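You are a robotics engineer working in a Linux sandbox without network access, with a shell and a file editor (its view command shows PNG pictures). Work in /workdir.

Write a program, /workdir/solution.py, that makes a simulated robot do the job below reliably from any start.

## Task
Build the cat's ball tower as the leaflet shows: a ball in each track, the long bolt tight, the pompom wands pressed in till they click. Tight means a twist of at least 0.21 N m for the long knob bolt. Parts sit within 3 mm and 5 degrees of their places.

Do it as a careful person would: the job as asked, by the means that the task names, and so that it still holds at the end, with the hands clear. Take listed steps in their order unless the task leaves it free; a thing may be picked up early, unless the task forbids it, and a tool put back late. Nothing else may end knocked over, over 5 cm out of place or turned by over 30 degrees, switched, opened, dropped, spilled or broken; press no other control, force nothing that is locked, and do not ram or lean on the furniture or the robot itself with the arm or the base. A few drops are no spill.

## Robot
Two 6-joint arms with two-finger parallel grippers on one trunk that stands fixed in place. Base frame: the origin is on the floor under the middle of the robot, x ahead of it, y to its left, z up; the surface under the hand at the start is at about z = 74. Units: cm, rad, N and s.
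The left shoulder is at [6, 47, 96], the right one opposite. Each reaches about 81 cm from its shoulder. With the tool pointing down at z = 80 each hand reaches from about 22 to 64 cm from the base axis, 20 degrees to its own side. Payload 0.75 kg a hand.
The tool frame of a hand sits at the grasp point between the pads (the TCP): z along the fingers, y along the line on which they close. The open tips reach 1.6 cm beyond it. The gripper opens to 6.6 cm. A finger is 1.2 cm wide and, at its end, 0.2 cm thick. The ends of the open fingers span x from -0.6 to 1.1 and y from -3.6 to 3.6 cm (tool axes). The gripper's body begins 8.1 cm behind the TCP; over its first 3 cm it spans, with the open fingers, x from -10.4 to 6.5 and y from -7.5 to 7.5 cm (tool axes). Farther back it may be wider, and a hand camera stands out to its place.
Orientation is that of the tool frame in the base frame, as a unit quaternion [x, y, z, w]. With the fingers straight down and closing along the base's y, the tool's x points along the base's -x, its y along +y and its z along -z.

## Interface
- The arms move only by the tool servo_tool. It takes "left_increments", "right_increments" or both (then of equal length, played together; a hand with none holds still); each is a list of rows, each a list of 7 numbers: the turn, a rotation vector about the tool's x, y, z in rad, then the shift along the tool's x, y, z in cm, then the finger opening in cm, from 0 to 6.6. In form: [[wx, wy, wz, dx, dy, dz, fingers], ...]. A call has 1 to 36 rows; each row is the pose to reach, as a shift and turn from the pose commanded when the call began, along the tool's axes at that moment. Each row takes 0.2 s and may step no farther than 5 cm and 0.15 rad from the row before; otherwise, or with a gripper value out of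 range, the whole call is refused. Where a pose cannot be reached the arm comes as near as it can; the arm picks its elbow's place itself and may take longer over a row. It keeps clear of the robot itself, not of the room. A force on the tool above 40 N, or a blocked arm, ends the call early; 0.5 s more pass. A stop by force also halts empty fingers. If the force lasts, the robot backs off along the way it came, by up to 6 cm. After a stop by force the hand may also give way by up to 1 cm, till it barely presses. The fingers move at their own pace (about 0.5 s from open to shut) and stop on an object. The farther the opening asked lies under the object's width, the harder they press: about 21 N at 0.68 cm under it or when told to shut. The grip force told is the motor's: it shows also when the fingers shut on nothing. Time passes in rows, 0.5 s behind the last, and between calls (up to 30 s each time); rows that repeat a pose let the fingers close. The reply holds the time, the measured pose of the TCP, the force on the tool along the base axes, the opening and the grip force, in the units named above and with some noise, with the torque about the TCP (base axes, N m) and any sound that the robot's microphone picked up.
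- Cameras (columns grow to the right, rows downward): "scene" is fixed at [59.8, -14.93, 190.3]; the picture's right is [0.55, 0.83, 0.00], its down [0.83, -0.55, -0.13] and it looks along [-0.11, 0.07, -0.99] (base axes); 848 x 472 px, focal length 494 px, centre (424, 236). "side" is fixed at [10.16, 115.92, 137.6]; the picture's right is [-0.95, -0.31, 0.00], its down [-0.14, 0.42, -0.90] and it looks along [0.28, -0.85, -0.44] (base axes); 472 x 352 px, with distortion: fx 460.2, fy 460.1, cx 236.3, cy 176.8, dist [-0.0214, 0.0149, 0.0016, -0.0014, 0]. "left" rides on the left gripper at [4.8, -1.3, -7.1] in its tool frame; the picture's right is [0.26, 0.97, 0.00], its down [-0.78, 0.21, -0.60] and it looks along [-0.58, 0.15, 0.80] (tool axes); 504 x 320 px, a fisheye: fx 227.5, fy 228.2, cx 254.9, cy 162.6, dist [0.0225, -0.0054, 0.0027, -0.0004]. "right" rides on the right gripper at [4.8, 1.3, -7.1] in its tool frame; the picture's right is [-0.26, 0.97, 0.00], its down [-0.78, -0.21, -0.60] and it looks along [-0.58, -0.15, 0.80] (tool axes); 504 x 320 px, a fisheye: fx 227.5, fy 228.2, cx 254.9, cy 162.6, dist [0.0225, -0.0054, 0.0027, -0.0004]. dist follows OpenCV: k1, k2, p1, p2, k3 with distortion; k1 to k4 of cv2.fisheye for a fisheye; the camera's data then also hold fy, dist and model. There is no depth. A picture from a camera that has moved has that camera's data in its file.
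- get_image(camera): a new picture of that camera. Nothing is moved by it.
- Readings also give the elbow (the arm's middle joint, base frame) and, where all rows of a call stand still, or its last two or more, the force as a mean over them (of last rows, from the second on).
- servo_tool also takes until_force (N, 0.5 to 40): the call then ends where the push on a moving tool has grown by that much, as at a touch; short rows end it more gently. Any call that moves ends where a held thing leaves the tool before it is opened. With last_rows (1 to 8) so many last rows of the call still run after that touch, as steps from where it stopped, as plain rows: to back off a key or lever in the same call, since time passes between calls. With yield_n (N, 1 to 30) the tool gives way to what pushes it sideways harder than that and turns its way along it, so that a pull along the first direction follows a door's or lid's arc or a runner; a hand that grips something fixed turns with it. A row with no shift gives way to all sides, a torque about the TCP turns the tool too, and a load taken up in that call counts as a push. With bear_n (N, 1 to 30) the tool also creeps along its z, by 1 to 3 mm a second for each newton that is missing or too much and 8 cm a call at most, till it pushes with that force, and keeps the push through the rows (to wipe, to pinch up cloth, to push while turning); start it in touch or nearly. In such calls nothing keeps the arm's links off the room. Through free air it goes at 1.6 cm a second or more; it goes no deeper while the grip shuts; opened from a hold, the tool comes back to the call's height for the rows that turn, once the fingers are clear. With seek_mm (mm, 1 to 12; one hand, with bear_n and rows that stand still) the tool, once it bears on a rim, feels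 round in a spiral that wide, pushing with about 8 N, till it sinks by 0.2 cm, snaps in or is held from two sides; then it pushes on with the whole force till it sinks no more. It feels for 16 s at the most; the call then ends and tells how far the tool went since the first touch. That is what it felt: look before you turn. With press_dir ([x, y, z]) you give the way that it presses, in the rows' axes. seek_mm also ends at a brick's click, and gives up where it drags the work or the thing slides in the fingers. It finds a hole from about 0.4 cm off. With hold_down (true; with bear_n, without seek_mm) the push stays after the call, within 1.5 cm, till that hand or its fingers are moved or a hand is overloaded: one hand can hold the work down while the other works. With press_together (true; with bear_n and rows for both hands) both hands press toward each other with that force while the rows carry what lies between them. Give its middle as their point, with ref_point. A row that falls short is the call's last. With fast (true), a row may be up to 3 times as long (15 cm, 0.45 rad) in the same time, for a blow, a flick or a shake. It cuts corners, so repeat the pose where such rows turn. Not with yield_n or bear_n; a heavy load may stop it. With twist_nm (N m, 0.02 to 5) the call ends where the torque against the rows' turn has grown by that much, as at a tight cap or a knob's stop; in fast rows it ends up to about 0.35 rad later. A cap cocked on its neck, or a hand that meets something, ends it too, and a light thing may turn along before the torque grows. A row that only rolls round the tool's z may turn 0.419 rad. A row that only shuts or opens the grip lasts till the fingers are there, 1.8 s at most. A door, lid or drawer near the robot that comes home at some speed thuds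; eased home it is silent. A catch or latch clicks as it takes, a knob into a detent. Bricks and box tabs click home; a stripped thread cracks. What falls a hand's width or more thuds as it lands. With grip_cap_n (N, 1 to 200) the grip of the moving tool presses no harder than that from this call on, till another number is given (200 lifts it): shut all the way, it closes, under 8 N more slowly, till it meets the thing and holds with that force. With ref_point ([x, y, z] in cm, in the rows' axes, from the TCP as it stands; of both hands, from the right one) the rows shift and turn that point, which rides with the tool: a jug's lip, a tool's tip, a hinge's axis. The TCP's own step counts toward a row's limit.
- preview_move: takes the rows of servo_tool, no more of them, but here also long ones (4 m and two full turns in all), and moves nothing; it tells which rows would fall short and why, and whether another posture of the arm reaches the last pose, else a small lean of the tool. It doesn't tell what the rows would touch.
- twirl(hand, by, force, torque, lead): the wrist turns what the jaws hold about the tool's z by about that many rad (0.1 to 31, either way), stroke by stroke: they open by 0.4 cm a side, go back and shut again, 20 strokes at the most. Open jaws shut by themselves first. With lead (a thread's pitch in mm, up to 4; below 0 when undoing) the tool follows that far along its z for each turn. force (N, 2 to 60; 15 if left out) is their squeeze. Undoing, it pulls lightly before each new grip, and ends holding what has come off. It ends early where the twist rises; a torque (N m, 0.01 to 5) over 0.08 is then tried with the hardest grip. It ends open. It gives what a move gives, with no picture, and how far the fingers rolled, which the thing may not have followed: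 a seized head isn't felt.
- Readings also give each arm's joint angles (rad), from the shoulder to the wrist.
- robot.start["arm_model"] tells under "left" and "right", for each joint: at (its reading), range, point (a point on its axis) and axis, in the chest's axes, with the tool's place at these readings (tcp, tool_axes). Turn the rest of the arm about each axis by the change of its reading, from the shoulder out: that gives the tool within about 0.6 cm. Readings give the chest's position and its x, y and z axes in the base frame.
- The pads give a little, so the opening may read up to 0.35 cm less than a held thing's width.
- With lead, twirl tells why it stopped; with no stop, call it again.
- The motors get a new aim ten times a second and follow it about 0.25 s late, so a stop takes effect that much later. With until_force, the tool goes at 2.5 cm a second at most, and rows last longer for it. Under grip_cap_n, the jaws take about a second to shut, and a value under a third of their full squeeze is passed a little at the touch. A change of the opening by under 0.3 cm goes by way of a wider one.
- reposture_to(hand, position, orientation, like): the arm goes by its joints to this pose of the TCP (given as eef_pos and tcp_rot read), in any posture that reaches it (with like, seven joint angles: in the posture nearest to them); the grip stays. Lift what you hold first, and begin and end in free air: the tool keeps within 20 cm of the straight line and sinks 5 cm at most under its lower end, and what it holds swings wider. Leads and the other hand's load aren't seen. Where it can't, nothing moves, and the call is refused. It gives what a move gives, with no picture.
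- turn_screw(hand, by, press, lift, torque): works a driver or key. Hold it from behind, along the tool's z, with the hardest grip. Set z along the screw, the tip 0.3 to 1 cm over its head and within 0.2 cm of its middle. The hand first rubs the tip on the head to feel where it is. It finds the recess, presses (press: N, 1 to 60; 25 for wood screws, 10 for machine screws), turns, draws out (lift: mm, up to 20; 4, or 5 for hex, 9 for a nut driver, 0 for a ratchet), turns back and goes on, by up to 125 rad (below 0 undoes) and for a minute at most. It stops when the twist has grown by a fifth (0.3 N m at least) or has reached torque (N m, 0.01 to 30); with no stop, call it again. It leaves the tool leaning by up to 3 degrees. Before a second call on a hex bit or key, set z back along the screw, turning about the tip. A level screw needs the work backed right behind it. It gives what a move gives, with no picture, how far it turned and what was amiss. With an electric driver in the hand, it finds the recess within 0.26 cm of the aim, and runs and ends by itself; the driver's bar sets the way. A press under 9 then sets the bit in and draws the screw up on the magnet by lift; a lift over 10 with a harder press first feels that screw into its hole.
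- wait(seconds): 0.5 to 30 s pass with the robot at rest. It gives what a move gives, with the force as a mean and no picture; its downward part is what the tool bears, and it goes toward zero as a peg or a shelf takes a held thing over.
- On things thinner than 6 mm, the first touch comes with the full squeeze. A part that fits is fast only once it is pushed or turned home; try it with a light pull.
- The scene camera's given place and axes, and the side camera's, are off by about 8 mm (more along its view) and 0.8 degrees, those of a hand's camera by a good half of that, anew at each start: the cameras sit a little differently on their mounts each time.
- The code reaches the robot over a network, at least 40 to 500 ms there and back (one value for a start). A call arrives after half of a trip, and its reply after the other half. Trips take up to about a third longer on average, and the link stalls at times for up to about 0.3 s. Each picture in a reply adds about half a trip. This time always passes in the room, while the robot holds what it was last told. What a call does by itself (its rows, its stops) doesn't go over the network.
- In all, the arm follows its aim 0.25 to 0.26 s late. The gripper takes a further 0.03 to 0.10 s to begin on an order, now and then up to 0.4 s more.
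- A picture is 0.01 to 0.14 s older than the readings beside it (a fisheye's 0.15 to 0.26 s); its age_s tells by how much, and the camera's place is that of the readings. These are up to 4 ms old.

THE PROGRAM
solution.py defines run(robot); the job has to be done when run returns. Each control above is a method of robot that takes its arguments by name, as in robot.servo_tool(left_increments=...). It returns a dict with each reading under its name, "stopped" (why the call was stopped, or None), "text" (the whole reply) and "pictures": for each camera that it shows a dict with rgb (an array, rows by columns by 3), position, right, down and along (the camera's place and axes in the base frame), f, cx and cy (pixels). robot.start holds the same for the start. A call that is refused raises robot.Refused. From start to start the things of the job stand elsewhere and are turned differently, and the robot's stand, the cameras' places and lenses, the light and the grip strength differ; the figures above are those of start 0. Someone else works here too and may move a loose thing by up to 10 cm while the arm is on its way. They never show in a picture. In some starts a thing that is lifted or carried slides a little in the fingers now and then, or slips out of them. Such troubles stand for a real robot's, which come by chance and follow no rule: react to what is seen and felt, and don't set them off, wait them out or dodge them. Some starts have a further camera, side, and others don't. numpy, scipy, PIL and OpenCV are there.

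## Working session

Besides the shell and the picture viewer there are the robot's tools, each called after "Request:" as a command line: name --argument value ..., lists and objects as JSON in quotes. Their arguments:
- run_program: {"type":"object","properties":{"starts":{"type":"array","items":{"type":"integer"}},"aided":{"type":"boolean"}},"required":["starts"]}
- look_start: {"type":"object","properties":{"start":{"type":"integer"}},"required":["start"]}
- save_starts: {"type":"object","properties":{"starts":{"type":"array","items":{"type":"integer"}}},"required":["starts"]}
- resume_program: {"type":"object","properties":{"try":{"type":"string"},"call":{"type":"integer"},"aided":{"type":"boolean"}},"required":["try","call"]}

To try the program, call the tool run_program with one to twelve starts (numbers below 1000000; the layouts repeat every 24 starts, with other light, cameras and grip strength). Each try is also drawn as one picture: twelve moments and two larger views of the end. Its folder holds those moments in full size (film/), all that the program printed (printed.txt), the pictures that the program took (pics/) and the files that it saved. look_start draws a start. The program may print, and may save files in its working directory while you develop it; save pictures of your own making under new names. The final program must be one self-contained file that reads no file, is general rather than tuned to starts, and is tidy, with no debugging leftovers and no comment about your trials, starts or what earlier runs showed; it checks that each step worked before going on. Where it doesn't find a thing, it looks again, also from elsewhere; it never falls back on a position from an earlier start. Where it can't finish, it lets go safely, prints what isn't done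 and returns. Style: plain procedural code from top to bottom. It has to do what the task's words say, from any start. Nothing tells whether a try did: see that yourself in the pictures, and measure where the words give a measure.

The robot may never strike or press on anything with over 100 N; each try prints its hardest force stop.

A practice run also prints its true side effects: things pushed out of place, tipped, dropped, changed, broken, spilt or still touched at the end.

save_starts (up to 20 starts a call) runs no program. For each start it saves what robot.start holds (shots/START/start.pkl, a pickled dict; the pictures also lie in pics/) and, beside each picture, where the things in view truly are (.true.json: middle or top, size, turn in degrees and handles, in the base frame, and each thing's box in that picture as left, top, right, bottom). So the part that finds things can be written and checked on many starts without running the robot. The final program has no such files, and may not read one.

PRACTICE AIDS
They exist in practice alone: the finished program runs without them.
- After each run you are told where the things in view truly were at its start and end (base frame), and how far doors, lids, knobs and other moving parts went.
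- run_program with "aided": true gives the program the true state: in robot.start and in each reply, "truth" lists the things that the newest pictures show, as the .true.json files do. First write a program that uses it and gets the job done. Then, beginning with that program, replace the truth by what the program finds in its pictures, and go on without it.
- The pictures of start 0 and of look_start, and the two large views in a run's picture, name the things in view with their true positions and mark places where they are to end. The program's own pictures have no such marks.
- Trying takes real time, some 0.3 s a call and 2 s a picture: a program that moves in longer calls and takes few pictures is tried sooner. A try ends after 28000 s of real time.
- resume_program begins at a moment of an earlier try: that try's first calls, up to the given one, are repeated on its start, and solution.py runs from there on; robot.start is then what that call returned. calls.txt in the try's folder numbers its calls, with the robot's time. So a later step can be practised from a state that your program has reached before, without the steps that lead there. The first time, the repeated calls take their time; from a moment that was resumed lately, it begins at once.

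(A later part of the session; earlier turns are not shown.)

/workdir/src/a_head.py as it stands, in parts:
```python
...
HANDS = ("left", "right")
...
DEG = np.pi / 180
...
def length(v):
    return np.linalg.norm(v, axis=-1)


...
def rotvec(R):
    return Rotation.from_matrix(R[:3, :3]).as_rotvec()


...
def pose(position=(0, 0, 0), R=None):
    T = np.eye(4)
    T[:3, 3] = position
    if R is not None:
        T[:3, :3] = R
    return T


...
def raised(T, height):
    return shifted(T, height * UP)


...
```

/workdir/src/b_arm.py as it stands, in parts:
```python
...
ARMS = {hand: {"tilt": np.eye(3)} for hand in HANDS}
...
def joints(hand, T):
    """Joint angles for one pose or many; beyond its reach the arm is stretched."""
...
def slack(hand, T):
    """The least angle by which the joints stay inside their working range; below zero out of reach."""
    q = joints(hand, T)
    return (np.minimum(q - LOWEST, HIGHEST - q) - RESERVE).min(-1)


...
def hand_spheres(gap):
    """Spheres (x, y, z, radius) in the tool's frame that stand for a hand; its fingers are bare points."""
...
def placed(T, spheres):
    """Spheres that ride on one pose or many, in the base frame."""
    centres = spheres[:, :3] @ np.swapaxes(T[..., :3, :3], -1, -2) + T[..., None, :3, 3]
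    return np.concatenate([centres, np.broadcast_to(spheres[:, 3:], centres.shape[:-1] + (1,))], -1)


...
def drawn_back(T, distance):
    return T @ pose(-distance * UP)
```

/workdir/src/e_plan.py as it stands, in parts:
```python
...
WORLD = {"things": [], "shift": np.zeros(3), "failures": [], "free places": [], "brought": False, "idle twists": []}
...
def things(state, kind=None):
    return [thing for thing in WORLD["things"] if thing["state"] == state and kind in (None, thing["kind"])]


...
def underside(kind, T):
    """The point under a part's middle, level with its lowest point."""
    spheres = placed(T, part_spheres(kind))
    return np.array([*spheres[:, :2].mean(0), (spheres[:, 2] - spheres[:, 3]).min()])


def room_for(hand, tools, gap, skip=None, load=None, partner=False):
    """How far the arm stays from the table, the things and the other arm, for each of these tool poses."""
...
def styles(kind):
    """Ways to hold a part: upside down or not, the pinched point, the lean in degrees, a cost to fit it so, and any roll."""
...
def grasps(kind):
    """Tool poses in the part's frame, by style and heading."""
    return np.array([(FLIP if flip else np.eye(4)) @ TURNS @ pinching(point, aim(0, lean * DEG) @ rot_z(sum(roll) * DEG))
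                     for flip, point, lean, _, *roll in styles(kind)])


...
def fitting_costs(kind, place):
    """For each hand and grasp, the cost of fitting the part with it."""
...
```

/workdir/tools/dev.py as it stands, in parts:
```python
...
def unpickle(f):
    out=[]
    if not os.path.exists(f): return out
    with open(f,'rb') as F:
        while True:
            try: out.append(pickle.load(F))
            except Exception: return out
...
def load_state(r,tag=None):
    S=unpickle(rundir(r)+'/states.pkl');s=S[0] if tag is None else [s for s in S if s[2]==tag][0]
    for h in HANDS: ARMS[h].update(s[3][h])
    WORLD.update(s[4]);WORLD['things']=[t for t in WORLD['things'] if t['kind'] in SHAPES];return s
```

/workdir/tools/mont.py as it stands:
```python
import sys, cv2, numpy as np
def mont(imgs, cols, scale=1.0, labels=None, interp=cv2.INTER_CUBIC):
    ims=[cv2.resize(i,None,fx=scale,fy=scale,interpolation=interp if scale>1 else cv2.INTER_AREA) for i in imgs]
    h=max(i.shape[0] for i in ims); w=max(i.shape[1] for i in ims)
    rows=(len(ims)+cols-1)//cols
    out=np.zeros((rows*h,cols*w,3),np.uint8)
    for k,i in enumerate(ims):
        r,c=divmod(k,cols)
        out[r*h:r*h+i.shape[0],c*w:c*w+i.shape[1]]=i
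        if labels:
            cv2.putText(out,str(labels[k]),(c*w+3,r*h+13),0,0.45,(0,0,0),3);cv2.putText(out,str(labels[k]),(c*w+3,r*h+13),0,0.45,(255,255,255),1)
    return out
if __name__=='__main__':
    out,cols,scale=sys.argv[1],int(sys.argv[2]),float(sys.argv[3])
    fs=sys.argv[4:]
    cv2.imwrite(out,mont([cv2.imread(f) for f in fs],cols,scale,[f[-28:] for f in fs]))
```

```bash
cd /workdir && cat src/c_vision.py src/d_find.py
```

```text
# ---------------------------------------------------------------- cameras

def project(cam, points):
    x, y, z = np.moveaxis((np.asarray(points, float) - cam["T"][:3, 3]) @ cam["T"][:3, :3], -1, 0)
    if cam["model"] == "fisheye":
        r = np.maximum(np.hypot(x, y), 1e-9)
        t = np.arctan2(r, z)
        k, s = cam["dist"], np.minimum(t * t, 3.0)
        scale = t * (1 + s * (k[0] + s * (k[1] + s * (k[2] + s * k[3])))) / r
        a, b = x * scale, y * scale
    else:
        a, b = x / np.maximum(z, 1e-3), y / np.maximum(z, 1e-3)
        if cam["model"] == "radial":
            k1, k2, p1, p2, k3 = cam["dist"]
            s = a * a + b * b
            g = 1 + s * (k1 + s * (k2 + s * k3))
            a, b = a * g + 2 * p1 * a * b + p2 * (s + 2 * a * a), b * g + p1 * (s + 2 * b * b) + 2 * p2 * a * b
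    K = cam["K"]
    return np.stack([K[0, 0] * a + K[0, 2], K[1, 1] * b + K[1, 2]], -1)


def ray(cam, pixel):
    undistort = cv2.fisheye.undistortPoints if cam["model"] == "fisheye" else cv2.undistortPoints
    a, b = undistort(np.array([[pixel]], float), cam["K"], cam["dist"])[0, 0]
    return cam["T"][:3, :3] @ unit([a, b, 1.0])


def at_height(cam, pixel, z):
    eye, way = cam["T"][:3, 3], ray(cam, pixel)
    return eye + way * (z - eye[2]) / min(way[2], -1e-3)


def camera(picture):
    axes = np.array([picture["right"], picture["down"], picture["along"]], float).T
    K = np.array([[picture["f"], 0, picture["cx"]], [0, picture.get("fy", picture["f"]), picture["cy"]], [0, 0, 1]], float)
    rgb = np.asarray(picture["rgb"]).astype(np.float32)
    return {"T": pose(picture["position"], Rotation.from_matrix(axes).as_matrix()), "K": K,
            "dist": np.array(picture.get("dist", np.zeros(5)), float), "model": picture.get("model"),
            "rgb": cv2.GaussianBlur(rgb, (0, 0), 0.6), "free": np.ones(rgb.shape[:2], np.float32), "cues": {}}


def sample(image, pixels):
    pixels = np.asarray(pixels, np.float32)
    flat = pixels.reshape(-1, pixels.shape[-2], 2)
    values = cv2.remap(image, flat[..., 0], flat[..., 1], cv2.INTER_LINEAR)
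    return values.reshape(pixels.shape[:-1] + image.shape[2:])


def cue(cam, name):
    """A picture that is higher on one kind of surface than beside it, by about 1 or more."""
    if name not in cam["cues"]:
        r, g, b = np.moveaxis(cam["rgb"], -1, 0)
        total = r + g + b + 25
        if name == "teal":
            value = np.clip((g - r) / total, -0.1, 0.2) / 0.12
        elif name == "orange":
            value = np.maximum(1.5 * r - g - 0.5 * b - 1.5 * np.maximum(r + b - 2.5 * g, 0), 0) / total ** 0.5 / 1.6
        elif name == "yellow":
            value = (2 * g - b - r) / total / 0.1
        elif name == "red":
            value = np.maximum(r - g - 1.5 * np.maximum(g - b, 0), 0) / total / 0.15
        elif name == "pink":
            value = np.minimum(r - g, 1.5 * (b - g) + 0.3 * (r - g)) / total / 0.1
        elif name == "white":
            value = np.minimum(np.minimum(r, g), b) / (total + 40) / 0.07
        elif name == "steel":
            value = (cam["rgb"].min(2) + 10) / (cam["rgb"].max(2) + 30) / 0.2
        elif name == "dark":
            value = -np.log(cam["rgb"].max(2) + 40) / 0.45
        elif name == "bright":
            value = np.log(total) / 0.15
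        else:
            value = 0 * total
        cam["cues"][name] = value.astype(np.float32)
    return cam["cues"][name]


# ---------------------------------------------------------------- outlines
# An outline is a list of edges (points, tangents, outward directions, cue, farthest search in cm).

COLOURS = {"base": "teal", "wide": "orange", "narrow": "yellow", "roof": "teal"}


def circle(centre, radius, count, cue_name, reach):
    out = level(np.arange(count) * 2 * np.pi / count)
    return np.asarray(centre) + radius * out, np.cross(UP, out), out, cue_name, reach


def sphere_edge(centre, radius, eye, cue_name):
    distance = length(eye - centre)
    toward = (eye - centre) / distance
    out = level(np.arange(32) * np.pi / 16) @ swing(UP, toward).T
    sine = min(radius / distance, 0.99)
    return centre + radius * (sine * toward + np.sqrt(1 - sine ** 2) * out), np.cross(toward, out), out, cue_name, radius


def pierces(eye, points, cylinder, before=np.inf):
    """Which sight lines through the points meet the cylinder, up to so many times the point's distance."""
    radius, bottom, top = cylinder
    way = points - eye
    a = np.maximum((way[:, :2] ** 2).sum(1), 1e-12)
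    b = way[:, :2] @ eye[:2]
    square = b * b - a * (eye[:2] @ eye[:2] - radius ** 2)
    root = np.sqrt(np.maximum(square, 0))
    rise = np.where(np.abs(way[:, 2]) < 1e-9, 1e-9, way[:, 2])
    ends = np.sort([(bottom - eye[2]) / rise, (top - eye[2]) / rise], 0)
    enter = np.maximum(np.maximum((-b - root) / a, ends[0]), 0)
    return (square > 0) & (enter < np.minimum(np.minimum((-b + root) / a, ends[1]), before))


def only(edge, keep):
    return edge[0][keep], edge[1][keep], edge[2][keep], edge[3], edge[4]


def cylinder_edges(cylinder, others, eye, cue_name):
    """One of a part's cylinders: its share of the part's contour, and its edges inside that contour."""
    radius, bottom, top = cylinder
    count = 96 if radius > 3 else 28
    out = level(np.arange(count) * 2 * np.pi / count)
    side_seen = out @ eye > radius
    pieces = []
    for z, sign in ((top, 1), (bottom, -1)):
        end_seen = sign * (eye[2] - z) > 0
        rim = out[side_seen | end_seen]
        pieces.append((radius * rim + z * UP, np.cross(UP, rim), rim + sign * UP, (side_seen & end_seen)[side_seen | end_seen]))
    if length(eye[:2]) > radius:
        count = int(min(24, max(2, (top - bottom) / (0.6 if radius > 3 else 0.15))))
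        heights = bottom + (top - bottom) * (np.arange(count)[:, None] + 0.5) / count
        for sign in (-1, 1):
            limb = np.tile(level(bearing(eye) + sign * np.arccos(radius / length(eye[:2]))), (count, 1))
            pieces.append((radius * limb + heights * UP, np.tile(UP, (count, 1)), limb, np.zeros(count, bool)))
    points, tangents, outward, inner = (np.concatenate(part) for part in zip(*pieces))
    seen = np.ones(len(points), bool)
    for other in others:
        if other is not cylinder:
            seen &= ~pierces(eye, points, other, 0.999)
            inner |= pierces(eye, points, other)
    return [only((points, tangents, outward, cue_name, min(radius, 1.5)), seen & ~inner),
            only((points, tangents, outward, "any", 0.12), seen & inner)]


def hole_places(kind):
    return level(np.arange(3) * 2 * np.pi / 3) * (-WAND_RING if kind == "roof" else POST_RING)


def outline(kind, eye, holes=()):
    """The edges that a part shows to an eye, both in the part's own frame."""
    shape = SHAPES[kind]
    if kind == "ball":
        return [sphere_edge(np.zeros(3), BALL, eye, "red")]
    if kind == "post":
        return [edge for cylinder in shape for edge in cylinder_edges(cylinder, shape, eye, "white")]
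    if kind == "wand":
        pompom = sphere_edge(POMPOM_HEIGHT * UP, POMPOM, eye, "pink")
        return [edge for cylinder in shape[:2] for edge in cylinder_edges(cylinder, shape, eye, "white")] + [pompom]
    if kind == "bolt":
        return [cylinder_edges(cylinder, shape, eye, name)[0] for cylinder, name in zip(shape, ("steel", "dark"))]
    if kind == "thread":
        return cylinder_edges(shape[0], SHAPES["bolt"], eye, "steel")[:1] + outline("bolt", eye)
    if kind == "knob":
        return cylinder_edges(shape[0], [], eye, "dark")
    if kind == "tube":
        return cylinder_edges(shape[0], [], eye, "bright") + [circle(0 * UP, 0.38, 10, "dark", 0.4)]
    radius, bottom, _ = shape[0]
    edges = cylinder_edges((radius, bottom + BEVEL, -BEVEL), shape[1:], eye, COLOURS[kind])[:1]
    if kind == "roof":
        radius, _, top = shape[1]
        edges += [circle(top * UP, radius, 28, "bright", 0.5), circle((top - 0.05) * UP, 0.38, 10, "dark", 0.4)]
    else:
        points, tangents, outward, *rest = circle(0 * UP, radius - RIM, 48, "bright", 0.2)
        edges += [circle(0 * UP, HUB[kind], 64, "bright", 0.8), circle(-0.05 * UP, 0.38, 10, "dark", 0.4),
                  (points, tangents, -outward, *rest)]
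    return edges + [circle(hole_places(kind)[i] - 0.05 * UP, 0.52, 12, "dark", 0.5) for i in holes]


def in_picture(cam, T, edge):
    """An edge's pixels, its outward normals there and the pixels per cm."""
    pixels = project(cam, apply(T, edge[0]))
    along = unit(project(cam, apply(T, edge[0] + 0.01 * edge[1])) - pixels)
    sight = edge[0] - apply(inverse(T), cam["T"][:3, 3])
    across = unit(np.cross(edge[1], sight))
    across *= np.sign((across * edge[2]).sum(1))[:, None]
    normals = np.stack([along[:, 1], -along[:, 0]], 1)
    scale = ((project(cam, apply(T, edge[0] + 0.01 * across)) - pixels) * normals).sum(1) / 0.01
    return pixels, normals * np.sign(scale)[:, None], np.abs(scale)


def edges_for(cam, T, model):
    return [edge for edge in model(apply(inverse(T), cam["T"][:3, 3])) if len(edge[0])]


def match(cam, T, model, shifts, width):
    """How well the outline sits on the picture, from -1 to 1, for each of these shifts of the part."""
    total, seen, count = 0.0, 0.0, 0
    for edge in edges_for(cam, T, model):
        if edge[3] == "any":
            continue
        if len(shifts) > 200:
            edge = only(edge, slice(None, None, 2))
        _, normals, scale = in_picture(cam, T, edge)
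        offset = normals * np.clip(scale * min(width, 0.6 * edge[4]), 1.3, 7)[:, None]
        pixels = project(cam, apply(T, edge[0]) + shifts[:, None])
        image = cue(cam, edge[3])
        free = (sample(cam["free"], pixels + offset) > 0.99) & (sample(cam["free"], pixels - offset) > 0.99)
        total = total + (free * np.clip(sample(image, pixels - offset) - sample(image, pixels + offset), -1, 1)).sum(1)
        seen = seen + free.sum(1)
        count += len(normals)
    return total / (seen + 0.1 * count + 1e-9)


def grid(span, step, heights=(0.0,)):
    line = np.arange(-round(span / step), round(span / step) + 1) * step
    return np.stack(np.meshgrid(line, line, heights), -1).reshape(-1, 3)


def search(cam, T, model, span, step, heights=(0.0,)):
    shifts = grid(span, step, heights)
    return shifted(T, shifts[match(cam, T, model, shifts, step).argmax()])


def edge_strength(cam, pixels, normals):
    """How steeply the colour changes along these normals, and how surely, from 0 to 1, an edge runs across them."""
    if "slopes" not in cam["cues"]:
        colour = cv2.GaussianBlur(cam["rgb"], (0, 0), 0.6) @ np.float32([[0.33, 1.2, 0.4], [0.33, -1.2, 0.4], [0.33, 0, -0.8]])
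        cam["cues"]["slopes"] = [cv2.Scharr(colour, cv2.CV_32F, *order, scale=1 / 32) for order in ((1, 0), (0, 1))]
    across, down = (sample(image, pixels) for image in cam["cues"]["slopes"])
    x, y = normals[..., :1], normals[..., 1:]
    steep = length(across * x + down * y)
    return steep, np.clip((1.2 * steep - 1.5 * length(down * x - across * y)) / (steep + 1.5), 0, 1)


def agreement(cam, T, model, shifts):
    """Like match, but only for exact hits, and whatever the colours on either side of the edges are."""
    total, seen = 0.0, 10.0
    for edge in edges_for(cam, T, model):
        pixels = project(cam, apply(T, edge[0]) + shifts[:, None])
        steep, straight = edge_strength(cam, pixels, in_picture(cam, T, edge)[1])
        free = sample(cam["free"], pixels) > 0.99
        total, seen = total + (free * straight * steep / (steep + 5)).sum(1), seen + free.sum(1)
    return total / seen


def find_edges(cam, T, model, reach, lenience):
    """For each outline point in view: the point, the pixel where its edge is, the normal and the edge's clearness.

    An edge that runs the right way but lacks the expected colours counts as much as the lenience says.
    """
    found = []
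    steps = np.arange(-reach - 1.5, reach + 1.51, 0.5)
    for edge in edges_for(cam, T, model):
        if edge[3] == "any" and not lenience:
            continue
        pixels, normals, scale = in_picture(cam, T, edge)
        line = pixels[:, None] + normals[:, None] * steps[:, None]
        inner, outer = line - 1.5 * normals[:, None], line + 1.5 * normals[:, None]
        free = (sample(cam["free"], inner) > 0.99) & (sample(cam["free"], outer) > 0.99)
        steep, straight = edge_strength(cam, line, normals[:, None])
        steep = ndimage.gaussian_filter1d(steep, 0.8, axis=1)
        image = cue(cam, edge[3])
        coloured = np.clip((sample(image, inner) - sample(image, outer)) * 2 - 0.3, 0, 1)
        clearness = straight * np.maximum(coloured, lenience) if lenience else coloured
        clearness = clearness * free * (steep == ndimage.maximum_filter1d(steep, 7, axis=1))
        clearness *= np.abs(steps) <= np.clip(scale * edge[4], 1.5, reach)[:, None]
        best = (clearness * (steep + 1) ** 0.2 * (1 - 0.35 * (steps / reach) ** 2))[:, 1:-1].argmax(1) + 1
        rows = np.arange(len(best))
        before, top, after = (steep[rows, best + k] for k in (-1, 0, 1))
        between_steps = np.clip(0.25 * (after - before) / np.maximum(2 * top - before - after, 1e-6), -0.25, 0.25)
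        hit = line[rows, best] + normals * between_steps[:, None]
        expected = np.full(len(rows), 0.5 if edge[3] == "any" else 1.0)
        found.append([part[free[:, len(steps) // 2]] for part in (edge[0], hit, normals, clearness[rows, best], expected)])
    return [np.concatenate(part) for part in zip(*found)]


def fit(cam, T, model, spread, prior=None, reaches=(8, 5, 3, 2), lenience=0.7):
    """Pulls a part's pose onto its edges in a picture. Gives the pose and the share of edges met.

    The spread says how far the pose may stray from the prior: six deviations, or the inverse of their covariance.
    """
    prior = T if prior is None else prior
    stiffness = np.diag(1 / np.asarray(spread, float) ** 2) if np.ndim(spread) == 1 else spread
    for reach in reaches:
        points, hits, normals, clearness, expected = find_edges(cam, T, model, reach, lenience)
        if len(points) < 8:
            return T, 0.0
        for softness in (2.0, 1.3, 1.0, 1.0):
            world = apply(T, points)
            pixels = project(cam, world)
            miss = ((pixels - hits) * normals).sum(1)
            slope = ((project(cam, world + 0.01 * np.eye(3)[:, None]) - pixels) * normals).sum(2).T / 0.01
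            jacobian = np.hstack([slope, np.cross(world - T[:3, 3], slope)])
            weight = clearness / (1 + (miss / ((0.4 + 0.25 * reach) * softness)) ** 2) ** 2 / (0.5 * reach) ** 2
            pull = stiffness @ step_to(prior, T) + jacobian.T @ (weight * miss)
            T = nudged(T, -np.linalg.solve(stiffness + jacobian.T @ (weight[:, None] * jacobian), pull))
    met = np.minimum(clearness * (1 + lenience), 1) * (np.abs(miss) < 1.2)
    return T, float(met.sum() / (expected.sum() + 3))


def best_of(*fits):
    return max(fits, key=lambda pair: pair[1])


def turn_to_holes(cam, T, kind):
    """Turns a disc's pose about its axis, by 60 degrees at most, onto the holes in the picture."""
    angles = np.arange(-60, 60, 2) * DEG
    patch = np.vstack([0 * UP, 0.3 * level(np.arange(6) * np.pi / 3)])
    places = (hole_places(kind)[:, None] + patch).reshape(-1, 3)
    pixels = project(cam, apply(T, np.array([places @ rot_z(a).T for a in angles])))
    dark, free = sample(cue(cam, "dark"), pixels), sample(cam["free"], pixels) > 0.99
    if not free.any():
        return T, 0.0
    score = ((dark - np.median(dark[free])) * free).mean(1)
    return T @ pose(R=rot_z(angles[score.argmax()])), float(score.max())


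def fit_disc(cam, guess, kind, span):
    """A bare disc's pose from a rough guess."""
    def rings(eye):
        return outline(kind, eye)

    spread, best = [3, 3, 1.5, 5 * DEG, 5 * DEG, 1], (guess, 0.0)
    for step, height in ((0.5, 0), (1.0, 0), (0.5, -3), (0.5, 3)):
        if best[1] < 0.7:
            rough = search(cam, guess, rings, span + abs(height) / 2, step, height + step * np.array([-2, 0, 2]))
            T, darkness = turn_to_holes(cam, fit(cam, rough, rings, spread, reaches=(10, 6, 4, 3))[0], kind)
            T, quality = fit(cam, T, lambda eye: outline(kind, eye, range(3)), spread, reaches=(4, 2, 2))
            best = best_of(best, (T, quality * (darkness > 0.25)))
    return best


# ---------------------------------------------------------------- the fingers in the hand's camera

def nominal_mount(hand):
    side = 1 if hand == "right" else -1
    axes = np.array([[-0.2559 * side, 0.9667, 0], [-0.7756, -0.2053 * side, -0.5969], [-0.577, -0.1528 * side, 0.8023]])
    return pose([4.83, 1.29 * side, -7.07], Rotation.from_matrix(axes.T).as_matrix())


def finger_edges(gap):
    corners = [((-2.16, 0.55, -3.76), (-0.25, 0.02, 1.6), (-1, -1, 0), 16),
               ((-0.25, 0.02, 1.6), (0.75, 0.02, 1.6), (0, -1, 1), 6),
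               ((0.75, 0.2, 1.6), (1.64, 2.05, -2.76), (1, 1, 0), 12)]
    edges = []
    for side in (-1, 1):
        for start, end, outward, count in corners:
            mirror, way = np.array([1, side, 1]), np.subtract(end, start)
            points = start + way * np.linspace(0, 1, count + 2)[1:-1, None] + [0, gap / 2, 0]
            edges.append((points * mirror, np.tile(unit(way) * mirror, (count, 1)),
                          np.tile(outward * mirror, (count, 1)), "dark", 0.5))
    return edges


def find_mount(cam, hand, gap):
    """Where the camera really sits on the hand, from where it sees the fingers."""
    cam = dict(cam, T=nominal_mount(hand))
    edges = finger_edges(gap)
    T = search(cam, np.eye(4), lambda eye: edges, 1.5, 0.15, np.arange(-1.5, 1.81, 0.15))
    return inverse(fit(cam, T, lambda eye: edges, [1, 1, 1] + [0.3 * DEG] * 3)[0]) @ cam["T"]


def cover(cam, points, margin=2):
    """Marks as hidden what lies behind the convex hull of these points."""
    hull = cv2.convexHull(np.round(np.clip(project(cam, points), -3000, 3000)).astype(np.int32))
    cv2.fillConvexPoly(cam["free"], hull, 0.0)
    if margin:
        cv2.polylines(cam["free"], [hull], True, 0.0, 2 * margin)


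def cover_spheres(cam, spheres, margin):
    eye = cam["T"][:3, 3]
    for *centre, radius in spheres:
        if unit(centre - eye) @ cam["T"][:3, 2] > 0.2:
            cover(cam, sphere_edge(np.array(centre), radius + margin, eye, "")[0], 0)


def cover_part(cam, kind, T, margin=2):
    for radius, bottom, top in SHAPES[kind]:
        heights = np.linspace(bottom, top, 2 + int((top - bottom) / 3.5))
        rings = [apply(T, circle(z * UP, radius, 48, "", 0)[0]) for z in heights]
        for lower, upper in zip(rings, rings[1:]):
            cover(cam, np.vstack([lower, upper]), margin)


def cover_arm(cam, hand, margin):
    tool, gap = ARMS[hand]["tool"], ARMS[hand]["gap"]
    cover_spheres(cam, np.vstack([placed(tool, hand_spheres(gap)), link_spheres(hand, tool)]), margin)


def cover_fingers(cam, tool, gap):
    for side in (-1, 1):
        rings = [[(x, side * (gap / 2 + y), z) for x in np.linspace(x0, x1, 4) for y in np.linspace(y0, y1, 3)]
                 for z, x0, x1, y0, y1 in FINGER]
        for near, far in zip(rings, rings[1:]):
            cover(cam, apply(tool, near + far), 1)
    rows, columns = np.indices(cam["free"].shape)
    cam["free"][np.hypot(columns - cam["K"][0, 2], rows - cam["K"][1, 2]) > 1.085 * cam["K"][0, 0]] = 0


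def look(robot, hand):
    arm = ARMS[hand]
    cam = camera(listen(robot.get_image(camera=hand))["pictures"][hand])
    arm["tool"] = pose(arm["tool"][:3, 3], arm["tilt"] @ (cam["T"] @ inverse(nominal_mount(hand)))[:3, :3])
    cam["T"] = arm["tool"] @ arm["mount"]
    cover_fingers(cam, arm["tool"], arm["gap"])
    keep_look(cam, hand)  # dev
    return cam


def level_hand(hand, cam, T):
    """Corrects a hand's tilt, and its picture's, by a disc in it that lies level. Gives that disc's corrected pose."""
    arm, turn = ARMS[hand], swing(T[:3, 2], UP)
    T = inverse(cam["T"]) @ T
    arm["tilt"] = turn @ arm["tilt"]
    for name in ("tool", "command"):
        arm[name] = pose(arm[name][:3, 3], turn @ arm[name][:3, :3])
    cam["T"] = arm["tool"] @ arm["mount"]
    note("  tilt", hand, rotvec(arm["tilt"]) / DEG)  # dev
    return cam["T"] @ T


# ---------------------------------------------------------------- finding things

# What stands out on each thing: its cue, its radius, its place on the thing's axis and how much it has to stand out.
MARKS = {"ball": ("red", BALL, 0, 0.25), "wand": ("pink", POMPOM, POMPOM_HEIGHT, 0.35), "bolt": ("dark", 1.2, 0, 0.25),
         "post": ("white", 1.0, 0, 0.2)}
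LYING = {"post": (0.8, 0.0), "wand": (1.25, 4 * DEG), "bolt": (1.5, 4 * DEG)}


def top_view(cam, image, area, z, step):
    """A picture laid out on a level plane, and where each of its pixels lies."""
    x, y = np.meshgrid(np.arange(area[0], area[1], step), np.arange(area[2], area[3], step), indexing="ij")
    points = np.stack([x, y, np.full_like(x, z)], -1)
    return sample(image, project(cam, points)), points


def around(centre, reach):
    return np.array([centre[0] - reach, centre[0] + reach, centre[1] - reach, centre[1] + reach])


def inside(area, point):
    return area[0] <= point[0] <= area[1] and area[2] <= point[1] <= area[3]


def peaks(cam, kind, area, z):
    """The places at this height where a patch of the size of a thing's mark stands out, the clearest first."""
    name, radius, _, least = MARKS[kind]
    padded = area + 2 * radius * np.array([-1, 1, -1, 1])
    view, points = top_view(cam, np.dstack([cue(cam, name) * cam["free"], cam["free"]]), padded, z, radius / 4)
    near, far = (cv2.GaussianBlur(view, (0, 0), sigma) for sigma in (2.0, 5.0))
    contrast = (near[..., 0] - near[..., 1] * far[..., 0] / (far[..., 1] + 1e-6)) / np.maximum(near[..., 1], 0.8)
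    top = (contrast > least) & (contrast == ndimage.maximum_filter(contrast, 7))
    return [point for point in points[top][np.argsort(-contrast[top])] if inside(area, point)]


def resting_poses(cam, kind, pixel, ground):
    """The ways in which a thing may rest with its mark on this pixel: one list standing and one lying."""
    mark = MARKS[kind][2] * UP
    ways = []
    if kind != "bolt":
        ways.append([pose(at_height(cam, pixel, ground - SHAPES[kind][0][1] + mark[2]) - mark)])
    if kind in LYING:
        height, slope = LYING[kind]
        point = at_height(cam, pixel, ground + height)
        turns = [rot_z(heading) @ rot_y(slope - np.pi / 2) for heading in streaks(cam, kind, point)]
        ways.append([pose(point - R @ mark, R) for R in turns])
    return ways


def streaks(cam, kind, point):
    """The two headings along which a lying thing most likely stretches from its mark."""
    name, width, along = {"post": ("white", 1.3, np.linspace(-1.8, 1.8, 7)), "wand": ("white", 1.3, np.linspace(4.8, 7.4, 7)),
                          "bolt": ("steel", 0.75, np.linspace(2, 17, 31))}[kind]
    headings = np.arange(0, 360, 1.5) * DEG
    line = point + (level(headings) - LYING[kind][1] * UP)[:, None] * along[:, None]
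    pixels = project(cam, line + width / 3 * np.arange(-5, 6)[:, None, None, None] * level(headings + np.pi / 2)[:, None])
    values, free = sample(cue(cam, name), pixels), sample(cam["free"], pixels).min(0) > 0.99
    ridge = (np.clip(values[3:8] - np.maximum(values[:5], values[6:]), -0.5, 1.2) * free).mean(2).max(0)
    ridge[ridge < ndimage.maximum_filter1d(ridge, 21, mode="wrap")] = -1
    return headings[np.argsort(-ridge)[:1 if kind == "post" else 2]]


def size_up(cam, kind, pixel, ground):
    """The best resting pose for a thing whose mark shows at this pixel, and how well it fits."""
    def model(eye):
        return outline(kind, eye)

    best = (-1.0, None)
    for poses in resting_poses(cam, kind, pixel, ground):
        for rough in poses:
            tilt = 0.02 if rough[2, 2] < 0.5 else 0.01
            T, quality = fit(cam, search(cam, rough, model, 0.8, 0.2), model, [2, 2, 0.4, tilt, tilt, 0.2],
                                rough, (4, 2), 0)
            best = max(best, ((quality + match(cam, T, model, np.zeros((1, 3)), 0.3)[0]) / 2, T), key=lambda b: b[0])
    return best


def spot_disc(cam, kind, area, z):
    def rings(eye):
        return outline(kind, eye)

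    places = top_view(cam, cam["free"], area, z, 0.9)[1].reshape(-1, 3)
    middle = places.mean(0)
    rough = pose(places[match(cam, pose(middle), lambda eye: rings(eye)[:2], places - middle, 0.8).argmax()])
    T, quality = fit(cam, search(cam, rough, rings, 1.5, 0.3), rings, [3, 3, 0.4, 0.02, 0.02, 0.1], None, (6, 4, 2), 0)
    return [((quality + match(cam, T, rings, np.zeros((1, 3)), 0.3)[0]) / 2, turn_to_holes(cam, T, kind)[0])]


def spot(cam, kind, area, ground=GROUND):
    """All that looks like this kind of thing in a picture: pairs of score and pose, the best first."""
    if kind in DISCS:
        return spot_disc(cam, kind, area, ground - SHAPES[kind][0][1])
    places = peaks(cam, kind, area, ground + (1.5 if kind == "bolt" else MARKS[kind][2] - SHAPES[kind][0][1]))
    seen = [size_up(cam, kind, project(cam, place), ground) for place in places[:25]]
    found = []
    for score, T in sorted(seen, key=lambda pair: -pair[0]):
        if score > 0.15 and all(length(T[:3, 3] - known[:3, 3]) > 1.6 for _, known in found):
            found.append((score, T))
    return found


def spot_bores(cam, area, z):
    """Dark bores in pale wood, as on top of the tray's holders, taken to lie at this height."""
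    view, points = top_view(cam, np.dstack([cam["rgb"], cam["free"]]), area, z, 0.15)
    r, g, b, free = np.moveaxis(view, -1, 0)
    bright = np.log(r + g + b + 25)
    wood = np.where((free > 0.99) & (g > 0.68 * r) & (g < r) & (b > 0.35 * r) & (b < 0.9 * r), bright, 0)
    ring = np.abs(np.hypot(*np.indices((9, 9)) - 4) - 4) < 0.5
    depth = (ndimage.percentile_filter(wood, 15, footprint=ring) - bright) * (free > 0.99)
    top = (depth > 0.15) & (depth == ndimage.maximum_filter(depth, 9))
    return list(zip(points[top], depth[top]))


def spot_leaflet(cam, base):
    """The leaflet's foot: the near side of the large white sheet beyond the base."""
    view, points = top_view(cam, cam["rgb"], around(base + [24, 0, 0], 12) + [0, 0, -20, 20], TABLE, 0.5)
    paper = (view.min(2) > 0.7 * view.max(2)) & (view.min(2) > 70)
    labels, count = ndimage.label(ndimage.binary_opening(ndimage.binary_closing(paper), iterations=2))
    if not count:
        return None
    sheet = points[np.isin(labels, np.flatnonzero(np.bincount(labels.ravel())[1:] > 80) + 1)]
    return np.array([np.percentile(sheet[:, 0], 2), np.median(sheet[:, 1]), TABLE]) if len(sheet) else None
```

```bash
cd /workdir && cat > tools/t.py <<'E'
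from dev import *
load_state('012_27',3);steps=WORLD['steps'];costs=fitting_costs('ball',steps[3][1])
b=max(things('loose','ball'),key=lambda t:t['T'][0,3]);G=grasps('ball');S=styles('ball')
print(WORLD['tower'][:3,3],[ (t['kind'],t['T'][:3,3]) for t in WORLD['things'] if t['kind'] in('leaflet','ball','tube')], rotvec(ARMS['right']['tilt'])/DEG)
for p in ((66.8,-2.4,77),):
  b['T']=pose(p);tools=b['T']@G
  for h in HANDS:
    fl=tools.reshape(-1,4,4);sl=slack(h,fl);o=np.argsort(-sl)
    dig = underside('ball', b["T"])[2] - placed(fl, hand_spheres(4.4))[..., 2].min(-1)
    n=0
    for i in o:
        if fl[i,2,2]>-.4 or abs(fl[i,2,1])>.66: continue
        st=np.array([fl[i]]+[drawn_back(fl[i],k) for k in (2,5,9)]+[raised(fl[i],5)])
        print(h,S[i//36][1:],i%36*10,'slack',slack(h,st),'room',room_for(h,st,4.6,skip=b),'dig %.2f'%dig[i],joints(h,fl[i]))
        n+=1
        if n>14:break
E
cd tools && python3 t.py
```

```text
[ 52.52 -20.59  76.8 ] [('leaflet', array([ 73.49, -18.59,  81.73])), ('ball', array([66.83, -3.94, 76.19])), ('ball', array([38.03, -1.5 , 76.18])), ('ball', array([50.29, -4.29, 76.22])), ('tube', array([ 63.17, -38.54,  83.4 ]))] [1.42 2.55 0.01]
left ((0, 0, 0), 0, 0) 150 slack [-0.07 -0.06 -0.06 -0.06 -0.06] room [0.58 1.1  1.88 2.91 1.88] dig -1.30 [-0.68  1.28  0.33 -0.02  1.55  2.99]
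left ((0, 0, 0), 0, 0) 130 slack [-0.07 -0.05 -0.05 -0.05 -0.05] room [1.09 1.61 2.39 3.42 2.39] dig -1.30 [-0.68  1.28  0.33 -0.02  1.55 -2.94]
left ((0, 0, 0), 0, 0) 160 slack [-0.07 -0.05 -0.05 -0.05 -0.05] room [0.42 0.93 1.71 2.74 1.71] dig -1.30 [-0.68  1.28  0.33 -0.02  1.55  2.81]
left ((0, 0, 0), 0, 0) 120 slack [-0.07 -0.05 -0.05 -0.05 -0.05] room [0.55 1.06 1.84 2.88 1.84] dig -1.30 [-0.68  1.28  0.33 -0.02  1.55 -2.77]
left ((0, 0, 0), 0, 0) 170 slack [-0.07 -0.05 -0.05 -0.05 -0.05] room [0.4  0.92 1.7  2.73 1.7 ] dig -1.30 [-0.68  1.28  0.33 -0.02  1.55  2.64]
left ((0, 0, 0), 0, 0) 110 slack [-0.07 -0.05 -0.05 -0.05 -0.05] room [0.13 0.65 1.43 2.46 1.43] dig -1.30 [-0.68  1.28  0.33 -0.02  1.55 -2.59]
left ((0, 0, 0), 0, 0) 180 slack [-0.07 -0.05 -0.05 -0.05 -0.05] room [0.55 1.06 1.84 2.87 1.84] dig -1.30 [-0.68  1.28  0.33 -0.02  1.55  2.46]
left ((0, 0, 0), 0, 0) 100 slack [-0.07 -0.05 -0.05 -0.05 -0.05] room [-0.14  0.38  1.15  2.19  1.15] dig -1.30 [-0.67  1.28  0.33 -0.02  1.55 -2.42]
left ((0, 0, 0), 0, 0) 190 slack [-0.07 -0.05 -0.05 -0.05 -0.05] room [0.4  0.92 1.7  2.73 1.7 ] dig -1.30 [-0.68  1.28  0.33 -0.02  1.55  2.29]
left ((0, 0, 0), 0, 0) 90 slack [-0.07 -0.05 -0.05 -0.05 -0.05] room [-0.26  0.26  1.03  2.07  1.03] dig -1.30 [-0.67  1.28  0.33 -0.02  1.55 -2.24]
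left ((0, 0, 0), 0, 0) 200 slack [-0.07 -0.05 -0.05 -0.05 -0.05] room [0.42 0.93 1.71 2.74 1.71] dig -1.30 [-0.68  1.28  0.33 -0.02  1.55  2.11]
left ((0, 0, 0), 0, 0) 80 slack [-0.07 -0.05 -0.05 -0.05 -0.05] room [-0.22  0.29  1.07  2.11  1.07] dig -1.30 [-0.67  1.28  0.33 -0.02  1.55 -2.07]
left ((0, 0, 0), 0, 0) 210 slack [-0.07 -0.05 -0.05 -0.05 -0.05] room [0.58 1.1  1.88 2.91 1.88] dig -1.30 [-0.68  1.28  0.33 -0.02  1.55  1.94]
left ((0, 0, 0), 0, 0) 70 slack [-0.07 -0.05 -0.05 -0.05 -0.05] room [-0.03  0.48  1.26  2.3   1.26] dig -1.30 [-0.67  1.28  0.33 -0.02  1.55 -1.89]
left ((0, 0, 0), 0, 0) 220 slack [-0.07 -0.05 -0.05 -0.05 -0.05] room [0.9  1.42 2.2  3.23 2.2 ] dig -1.30 [-0.68  1.28  0.33 -0.02  1.55  1.76]
right ((-0.3, 0, 0), 58, 5.0, 135) 30 slack [ 0.    0.03  0.05  0.1  -0.13] room [-2.46 -1.4  -1.96 -1.44  2.18] dig 0.20 [ 0.67  1.21  0.82 -1.1   0.17 -2.79]
right ((-0.3, 0, 0), 58, 5.0, 45) 30 slack [-0.    0.03  0.04 -0.17  0.08] room [-0.23  0.74  1.46  1.58  4.71] dig 0.20 [ 0.67  1.22  0.8  -1.04  0.18  1.85]
right ((-0.3, 0, 0), 58, 5.0, -135) 30 slack [-0.    0.03  0.05  0.1   0.08] room [-3.68 -2.51  0.27  1.42  1.32] dig 0.20 [ 0.68  1.22  0.81 -1.1   0.18 -1.22]
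right ((-0.3, 0, 0), 58, 5.0, -45) 30 slack [-0.    0.03  0.05  0.09  0.09] room [-0.74  0.21  1.47  2.71  4.14] dig 0.20 [ 0.68  1.22  0.8  -1.03  0.18  0.28]
right ((-0.3, 0, 0), 66, 5.0, -45) 30 slack [-0.01 -0.02 -0.15 -0.23  0.06] room [-1.5  -1.28 -0.38  1.34  2.71] dig 0.56 [ 0.68  1.22  0.89 -2.29  0.22  1.53]
right ((-0.3, 0, 0), 66, 5.0, 135) 30 slack [-0.01 -0.06 -0.18 -0.25  0.06] room [-3.87 -3.7  -2.56 -2.76  0.49] dig 0.77 [ 0.67  1.22  0.9  -2.35  0.22 -1.55]
right ((-0.3, 0, 0), 66, 5.0, -135) 30 slack [-0.01 -0.04 -0.16 -0.24  0.06] room [-4.57 -3.78 -1.05 -0.58 -0.73] dig 0.77 [ 0.68  1.22  0.9  -2.32  0.22 -0.01]
right ((0, 0, 0), 58, 2, 135) 30 slack [-0.01  0.03  0.04  0.09 -0.18] room [-2.45 -1.4  -1.7  -1.51  2.39] dig 0.20 [ 0.67  1.23  0.79 -1.02  0.18 -2.88]
right ((0, 0, 0), 60, 0) 30 slack [-0.01  0.03  0.07  0.06  0.06] room [-0.71 -0.76  0.74  2.8   3.41] dig -1.12 [ 0.68  1.23  0.79 -1.26  0.16  1.29]
right ((0, 0, 0), 58, 2, 45) 40 slack [-0.02 -0.08 -0.06 -0.29  0.04] room [-0.25  0.5   1.47  1.46  4.67] dig 0.20 [0.62 1.22 0.78 0.39 0.11 0.31]
right ((-0.3, 0, 0), 58, 5.0, -135) 50 slack [-0.02  0.09  0.12  0.15  0.08] room [-2.17 -0.61  0.23  0.76  2.6 ] dig 0.20 [0.57 1.23 0.77 1.06 0.27 2.68]
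right ((0, 0, 0), 58, 2, 45) 30 slack [-0.02  0.03  0.04 -0.14  0.09] room [-0.25  0.83  1.46  1.72  4.71] dig 0.20 [ 0.67  1.23  0.77 -0.95  0.18  1.77]
right ((0, 0, 0), 58, 2, -135) 30 slack [-0.02  0.03  0.05  0.09  0.09] room [-3.68 -2.59  0.06  1.55  1.32] dig 0.20 [ 0.68  1.23  0.78 -1.01  0.18 -1.31]
right ((-0.3, 0, 0), 51, 5.0, -135) 40 slack [-0.02  0.09  0.03 -0.04  0.09] room [-0.86  0.54  2.47  3.46  3.48] dig 0.11 [ 0.63  1.23  0.7   0.09  0.3  -2.52]
right ((-0.3, 0, 0), 58, 5.0, -45) 50 slack [-0.02  0.09  0.12  0.05  0.09] room [-0.56  0.19  1.47  1.5   4.18] dig 0.20 [ 0.57  1.23  0.76  1.02  0.27 -1.99]
```

```bash
cd /workdir && cat > tools/t.py <<'E'
from dev import *
s=pickle.load(open('/workdir/shots/3/start.pkl','rb'));print(s['arm_model']['right']['range'])
for r in sorted(glob.glob('/workdir/runs/01*')):
    M=unpickle(r+'/moves.pkl')
    if not M: continue
    q=np.array([[m[4][h+'_joint angles'][1] for h in HANDS] for m in M]);print(r[-12:],q.max(0).round(3).tolist(),q.argmax(0))
for k in range(24):
    t=json.load(open(glob.glob('/workdir/shots/%d/pics/*scene.true.json'%k)[0]));t=t if isinstance(t,list) else t['things']
    b=[x for x in t if 'ball' in x['name'] and 'tower' not in x['name']]
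    print(k,[(np.round(x['centre']).tolist(),[round(length((x['centre']-ARMS[h]['shoulder'])[:2]),1) for h in HANDS]) for x in b if min(length((x['centre']-ARMS[h]['shoulder'])[:2]) for h in HANDS)>66])
E
cd tools && python3 t.py
```

```text
[[-3.05433, 3.05433], [-1.81514, 1.22173], [0.0, 0.0], [0.03491, 3.10669], [-3.05433, 3.05433], [-1.8326, 2.19911], [-3.05433, 3.05433]]
s/010_start0 [-0.417, 0.501] [ 0 77]
s/010_start1 [-0.421, 0.721] [ 0 30]
/010_start10 [-0.422, 0.759] [ 0 95]
s/010_start3 [-0.422, 0.614] [ 0 68]
s/010_start4 [-0.435, 0.337] [ 0 15]
s/010_start6 [-0.422, 0.677] [ 0 97]
s/011_start0 [1.049, 0.757] [36  7]
s/011_start1 [0.984, 1.171] [ 25 336]
/011_start11 [0.915, -0.059] [8 0]
/011_start13 [0.953, 1.183] [110 201]
/011_start16 [0.97, 0.955] [ 40 213]
s/011_start2 [1.229, 0.977] [263  27]
/011_start21 [1.056, 1.204] [378 439]
s/011_start3 [0.979, 0.981] [109  89]
s/011_start4 [1.016, 0.901] [ 2 29]
s/011_start5 [1.038, 1.054] [251  39]
s/011_start8 [1.168, 1.196] [295 153]
s/011_start9 [1.014, 1.22] [ 2 33]
/012_start24 [1.138, 1.096] [140  66]
/012_start25 [1.171, 1.075] [574  90]
/012_start26 [1.164, 0.997] [262 529]
/012_start27 [1.21, 0.986] [81 87]
/012_start28 [1.002, 1.059] [ 2 67]
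/012_start31 [1.012, 1.021] [84 29]
/012_start34 [0.942, 1.005] [201 479]
/012_start37 [0.949, 1.171] [295 505]
/012_start40 [1.033, 1.21] [598 665]
/012_start43 [1.089, 1.18] [387 443]
/012_start44 [1.073, 0.97] [239  45]
/012_start47 [1.173, 0.942] [475 411]
/013_start44 [0.929, 1.0] [ 92 166]
/014_start44 [0.496, 0.934] [21 89]
0 []
1 []
2 [([58.0, 2.0, 77.0], [np.float64(68.9), np.float64(72.0)])]
3 [([67.0, -4.0, 77.0], [np.float64(79.7), np.float64(74.3)])]
4 []
5 [([61.0, 7.0, 77.0], [np.float64(68.3), np.float64(76.9)])]
6 [([61.0, -2.0, 77.0], [np.float64(73.9), np.float64(70.9)])]
7 []
8 [([64.0, 7.0, 77.0], [np.float64(70.9), np.float64(79.2)])]
9 []
10 []
11 [([64.0, -8.0, 77.0], [np.float64(79.3), np.float64(69.6)])]
12 [([66.0, 7.0, 77.0], [np.float64(72.4), np.float64(80.5)])]
13 []
14 [([61.0, 5.0, 77.0], [np.float64(68.8), np.float64(75.8)])]
15 [([62.0, 1.0, 77.0], [np.float64(72.5), np.float64(73.5)])]
16 [([58.0, 2.0, 77.0], [np.float64(68.3), np.float64(71.3)])]
17 []
18 [([67.0, -8.0, 77.0], [np.float64(82.3), np.float64(72.4)])]
19 [([64.0, 12.0, 76.0], [np.float64(67.6), np.float64(83.2)])]
20 [([67.0, 18.0, 77.0], [np.float64(67.6), np.float64(89.2)])]
21 [([62.0, -1.0, 77.0], [np.float64(73.9), np.float64(72.9)]), ([56.0, 2.0, 77.0], [np.float64(67.1), np.float64(70.2)])]
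22 [([66.0, -5.0, 77.0], [np.float64(79.5), np.float64(73.4)])]
23 [([66.0, 7.0, 76.0], [np.float64(72.3), np.float64(80.5)]), ([55.0, 0.0, 77.0], [np.float64(67.5), np.float64(67.8)])]
```

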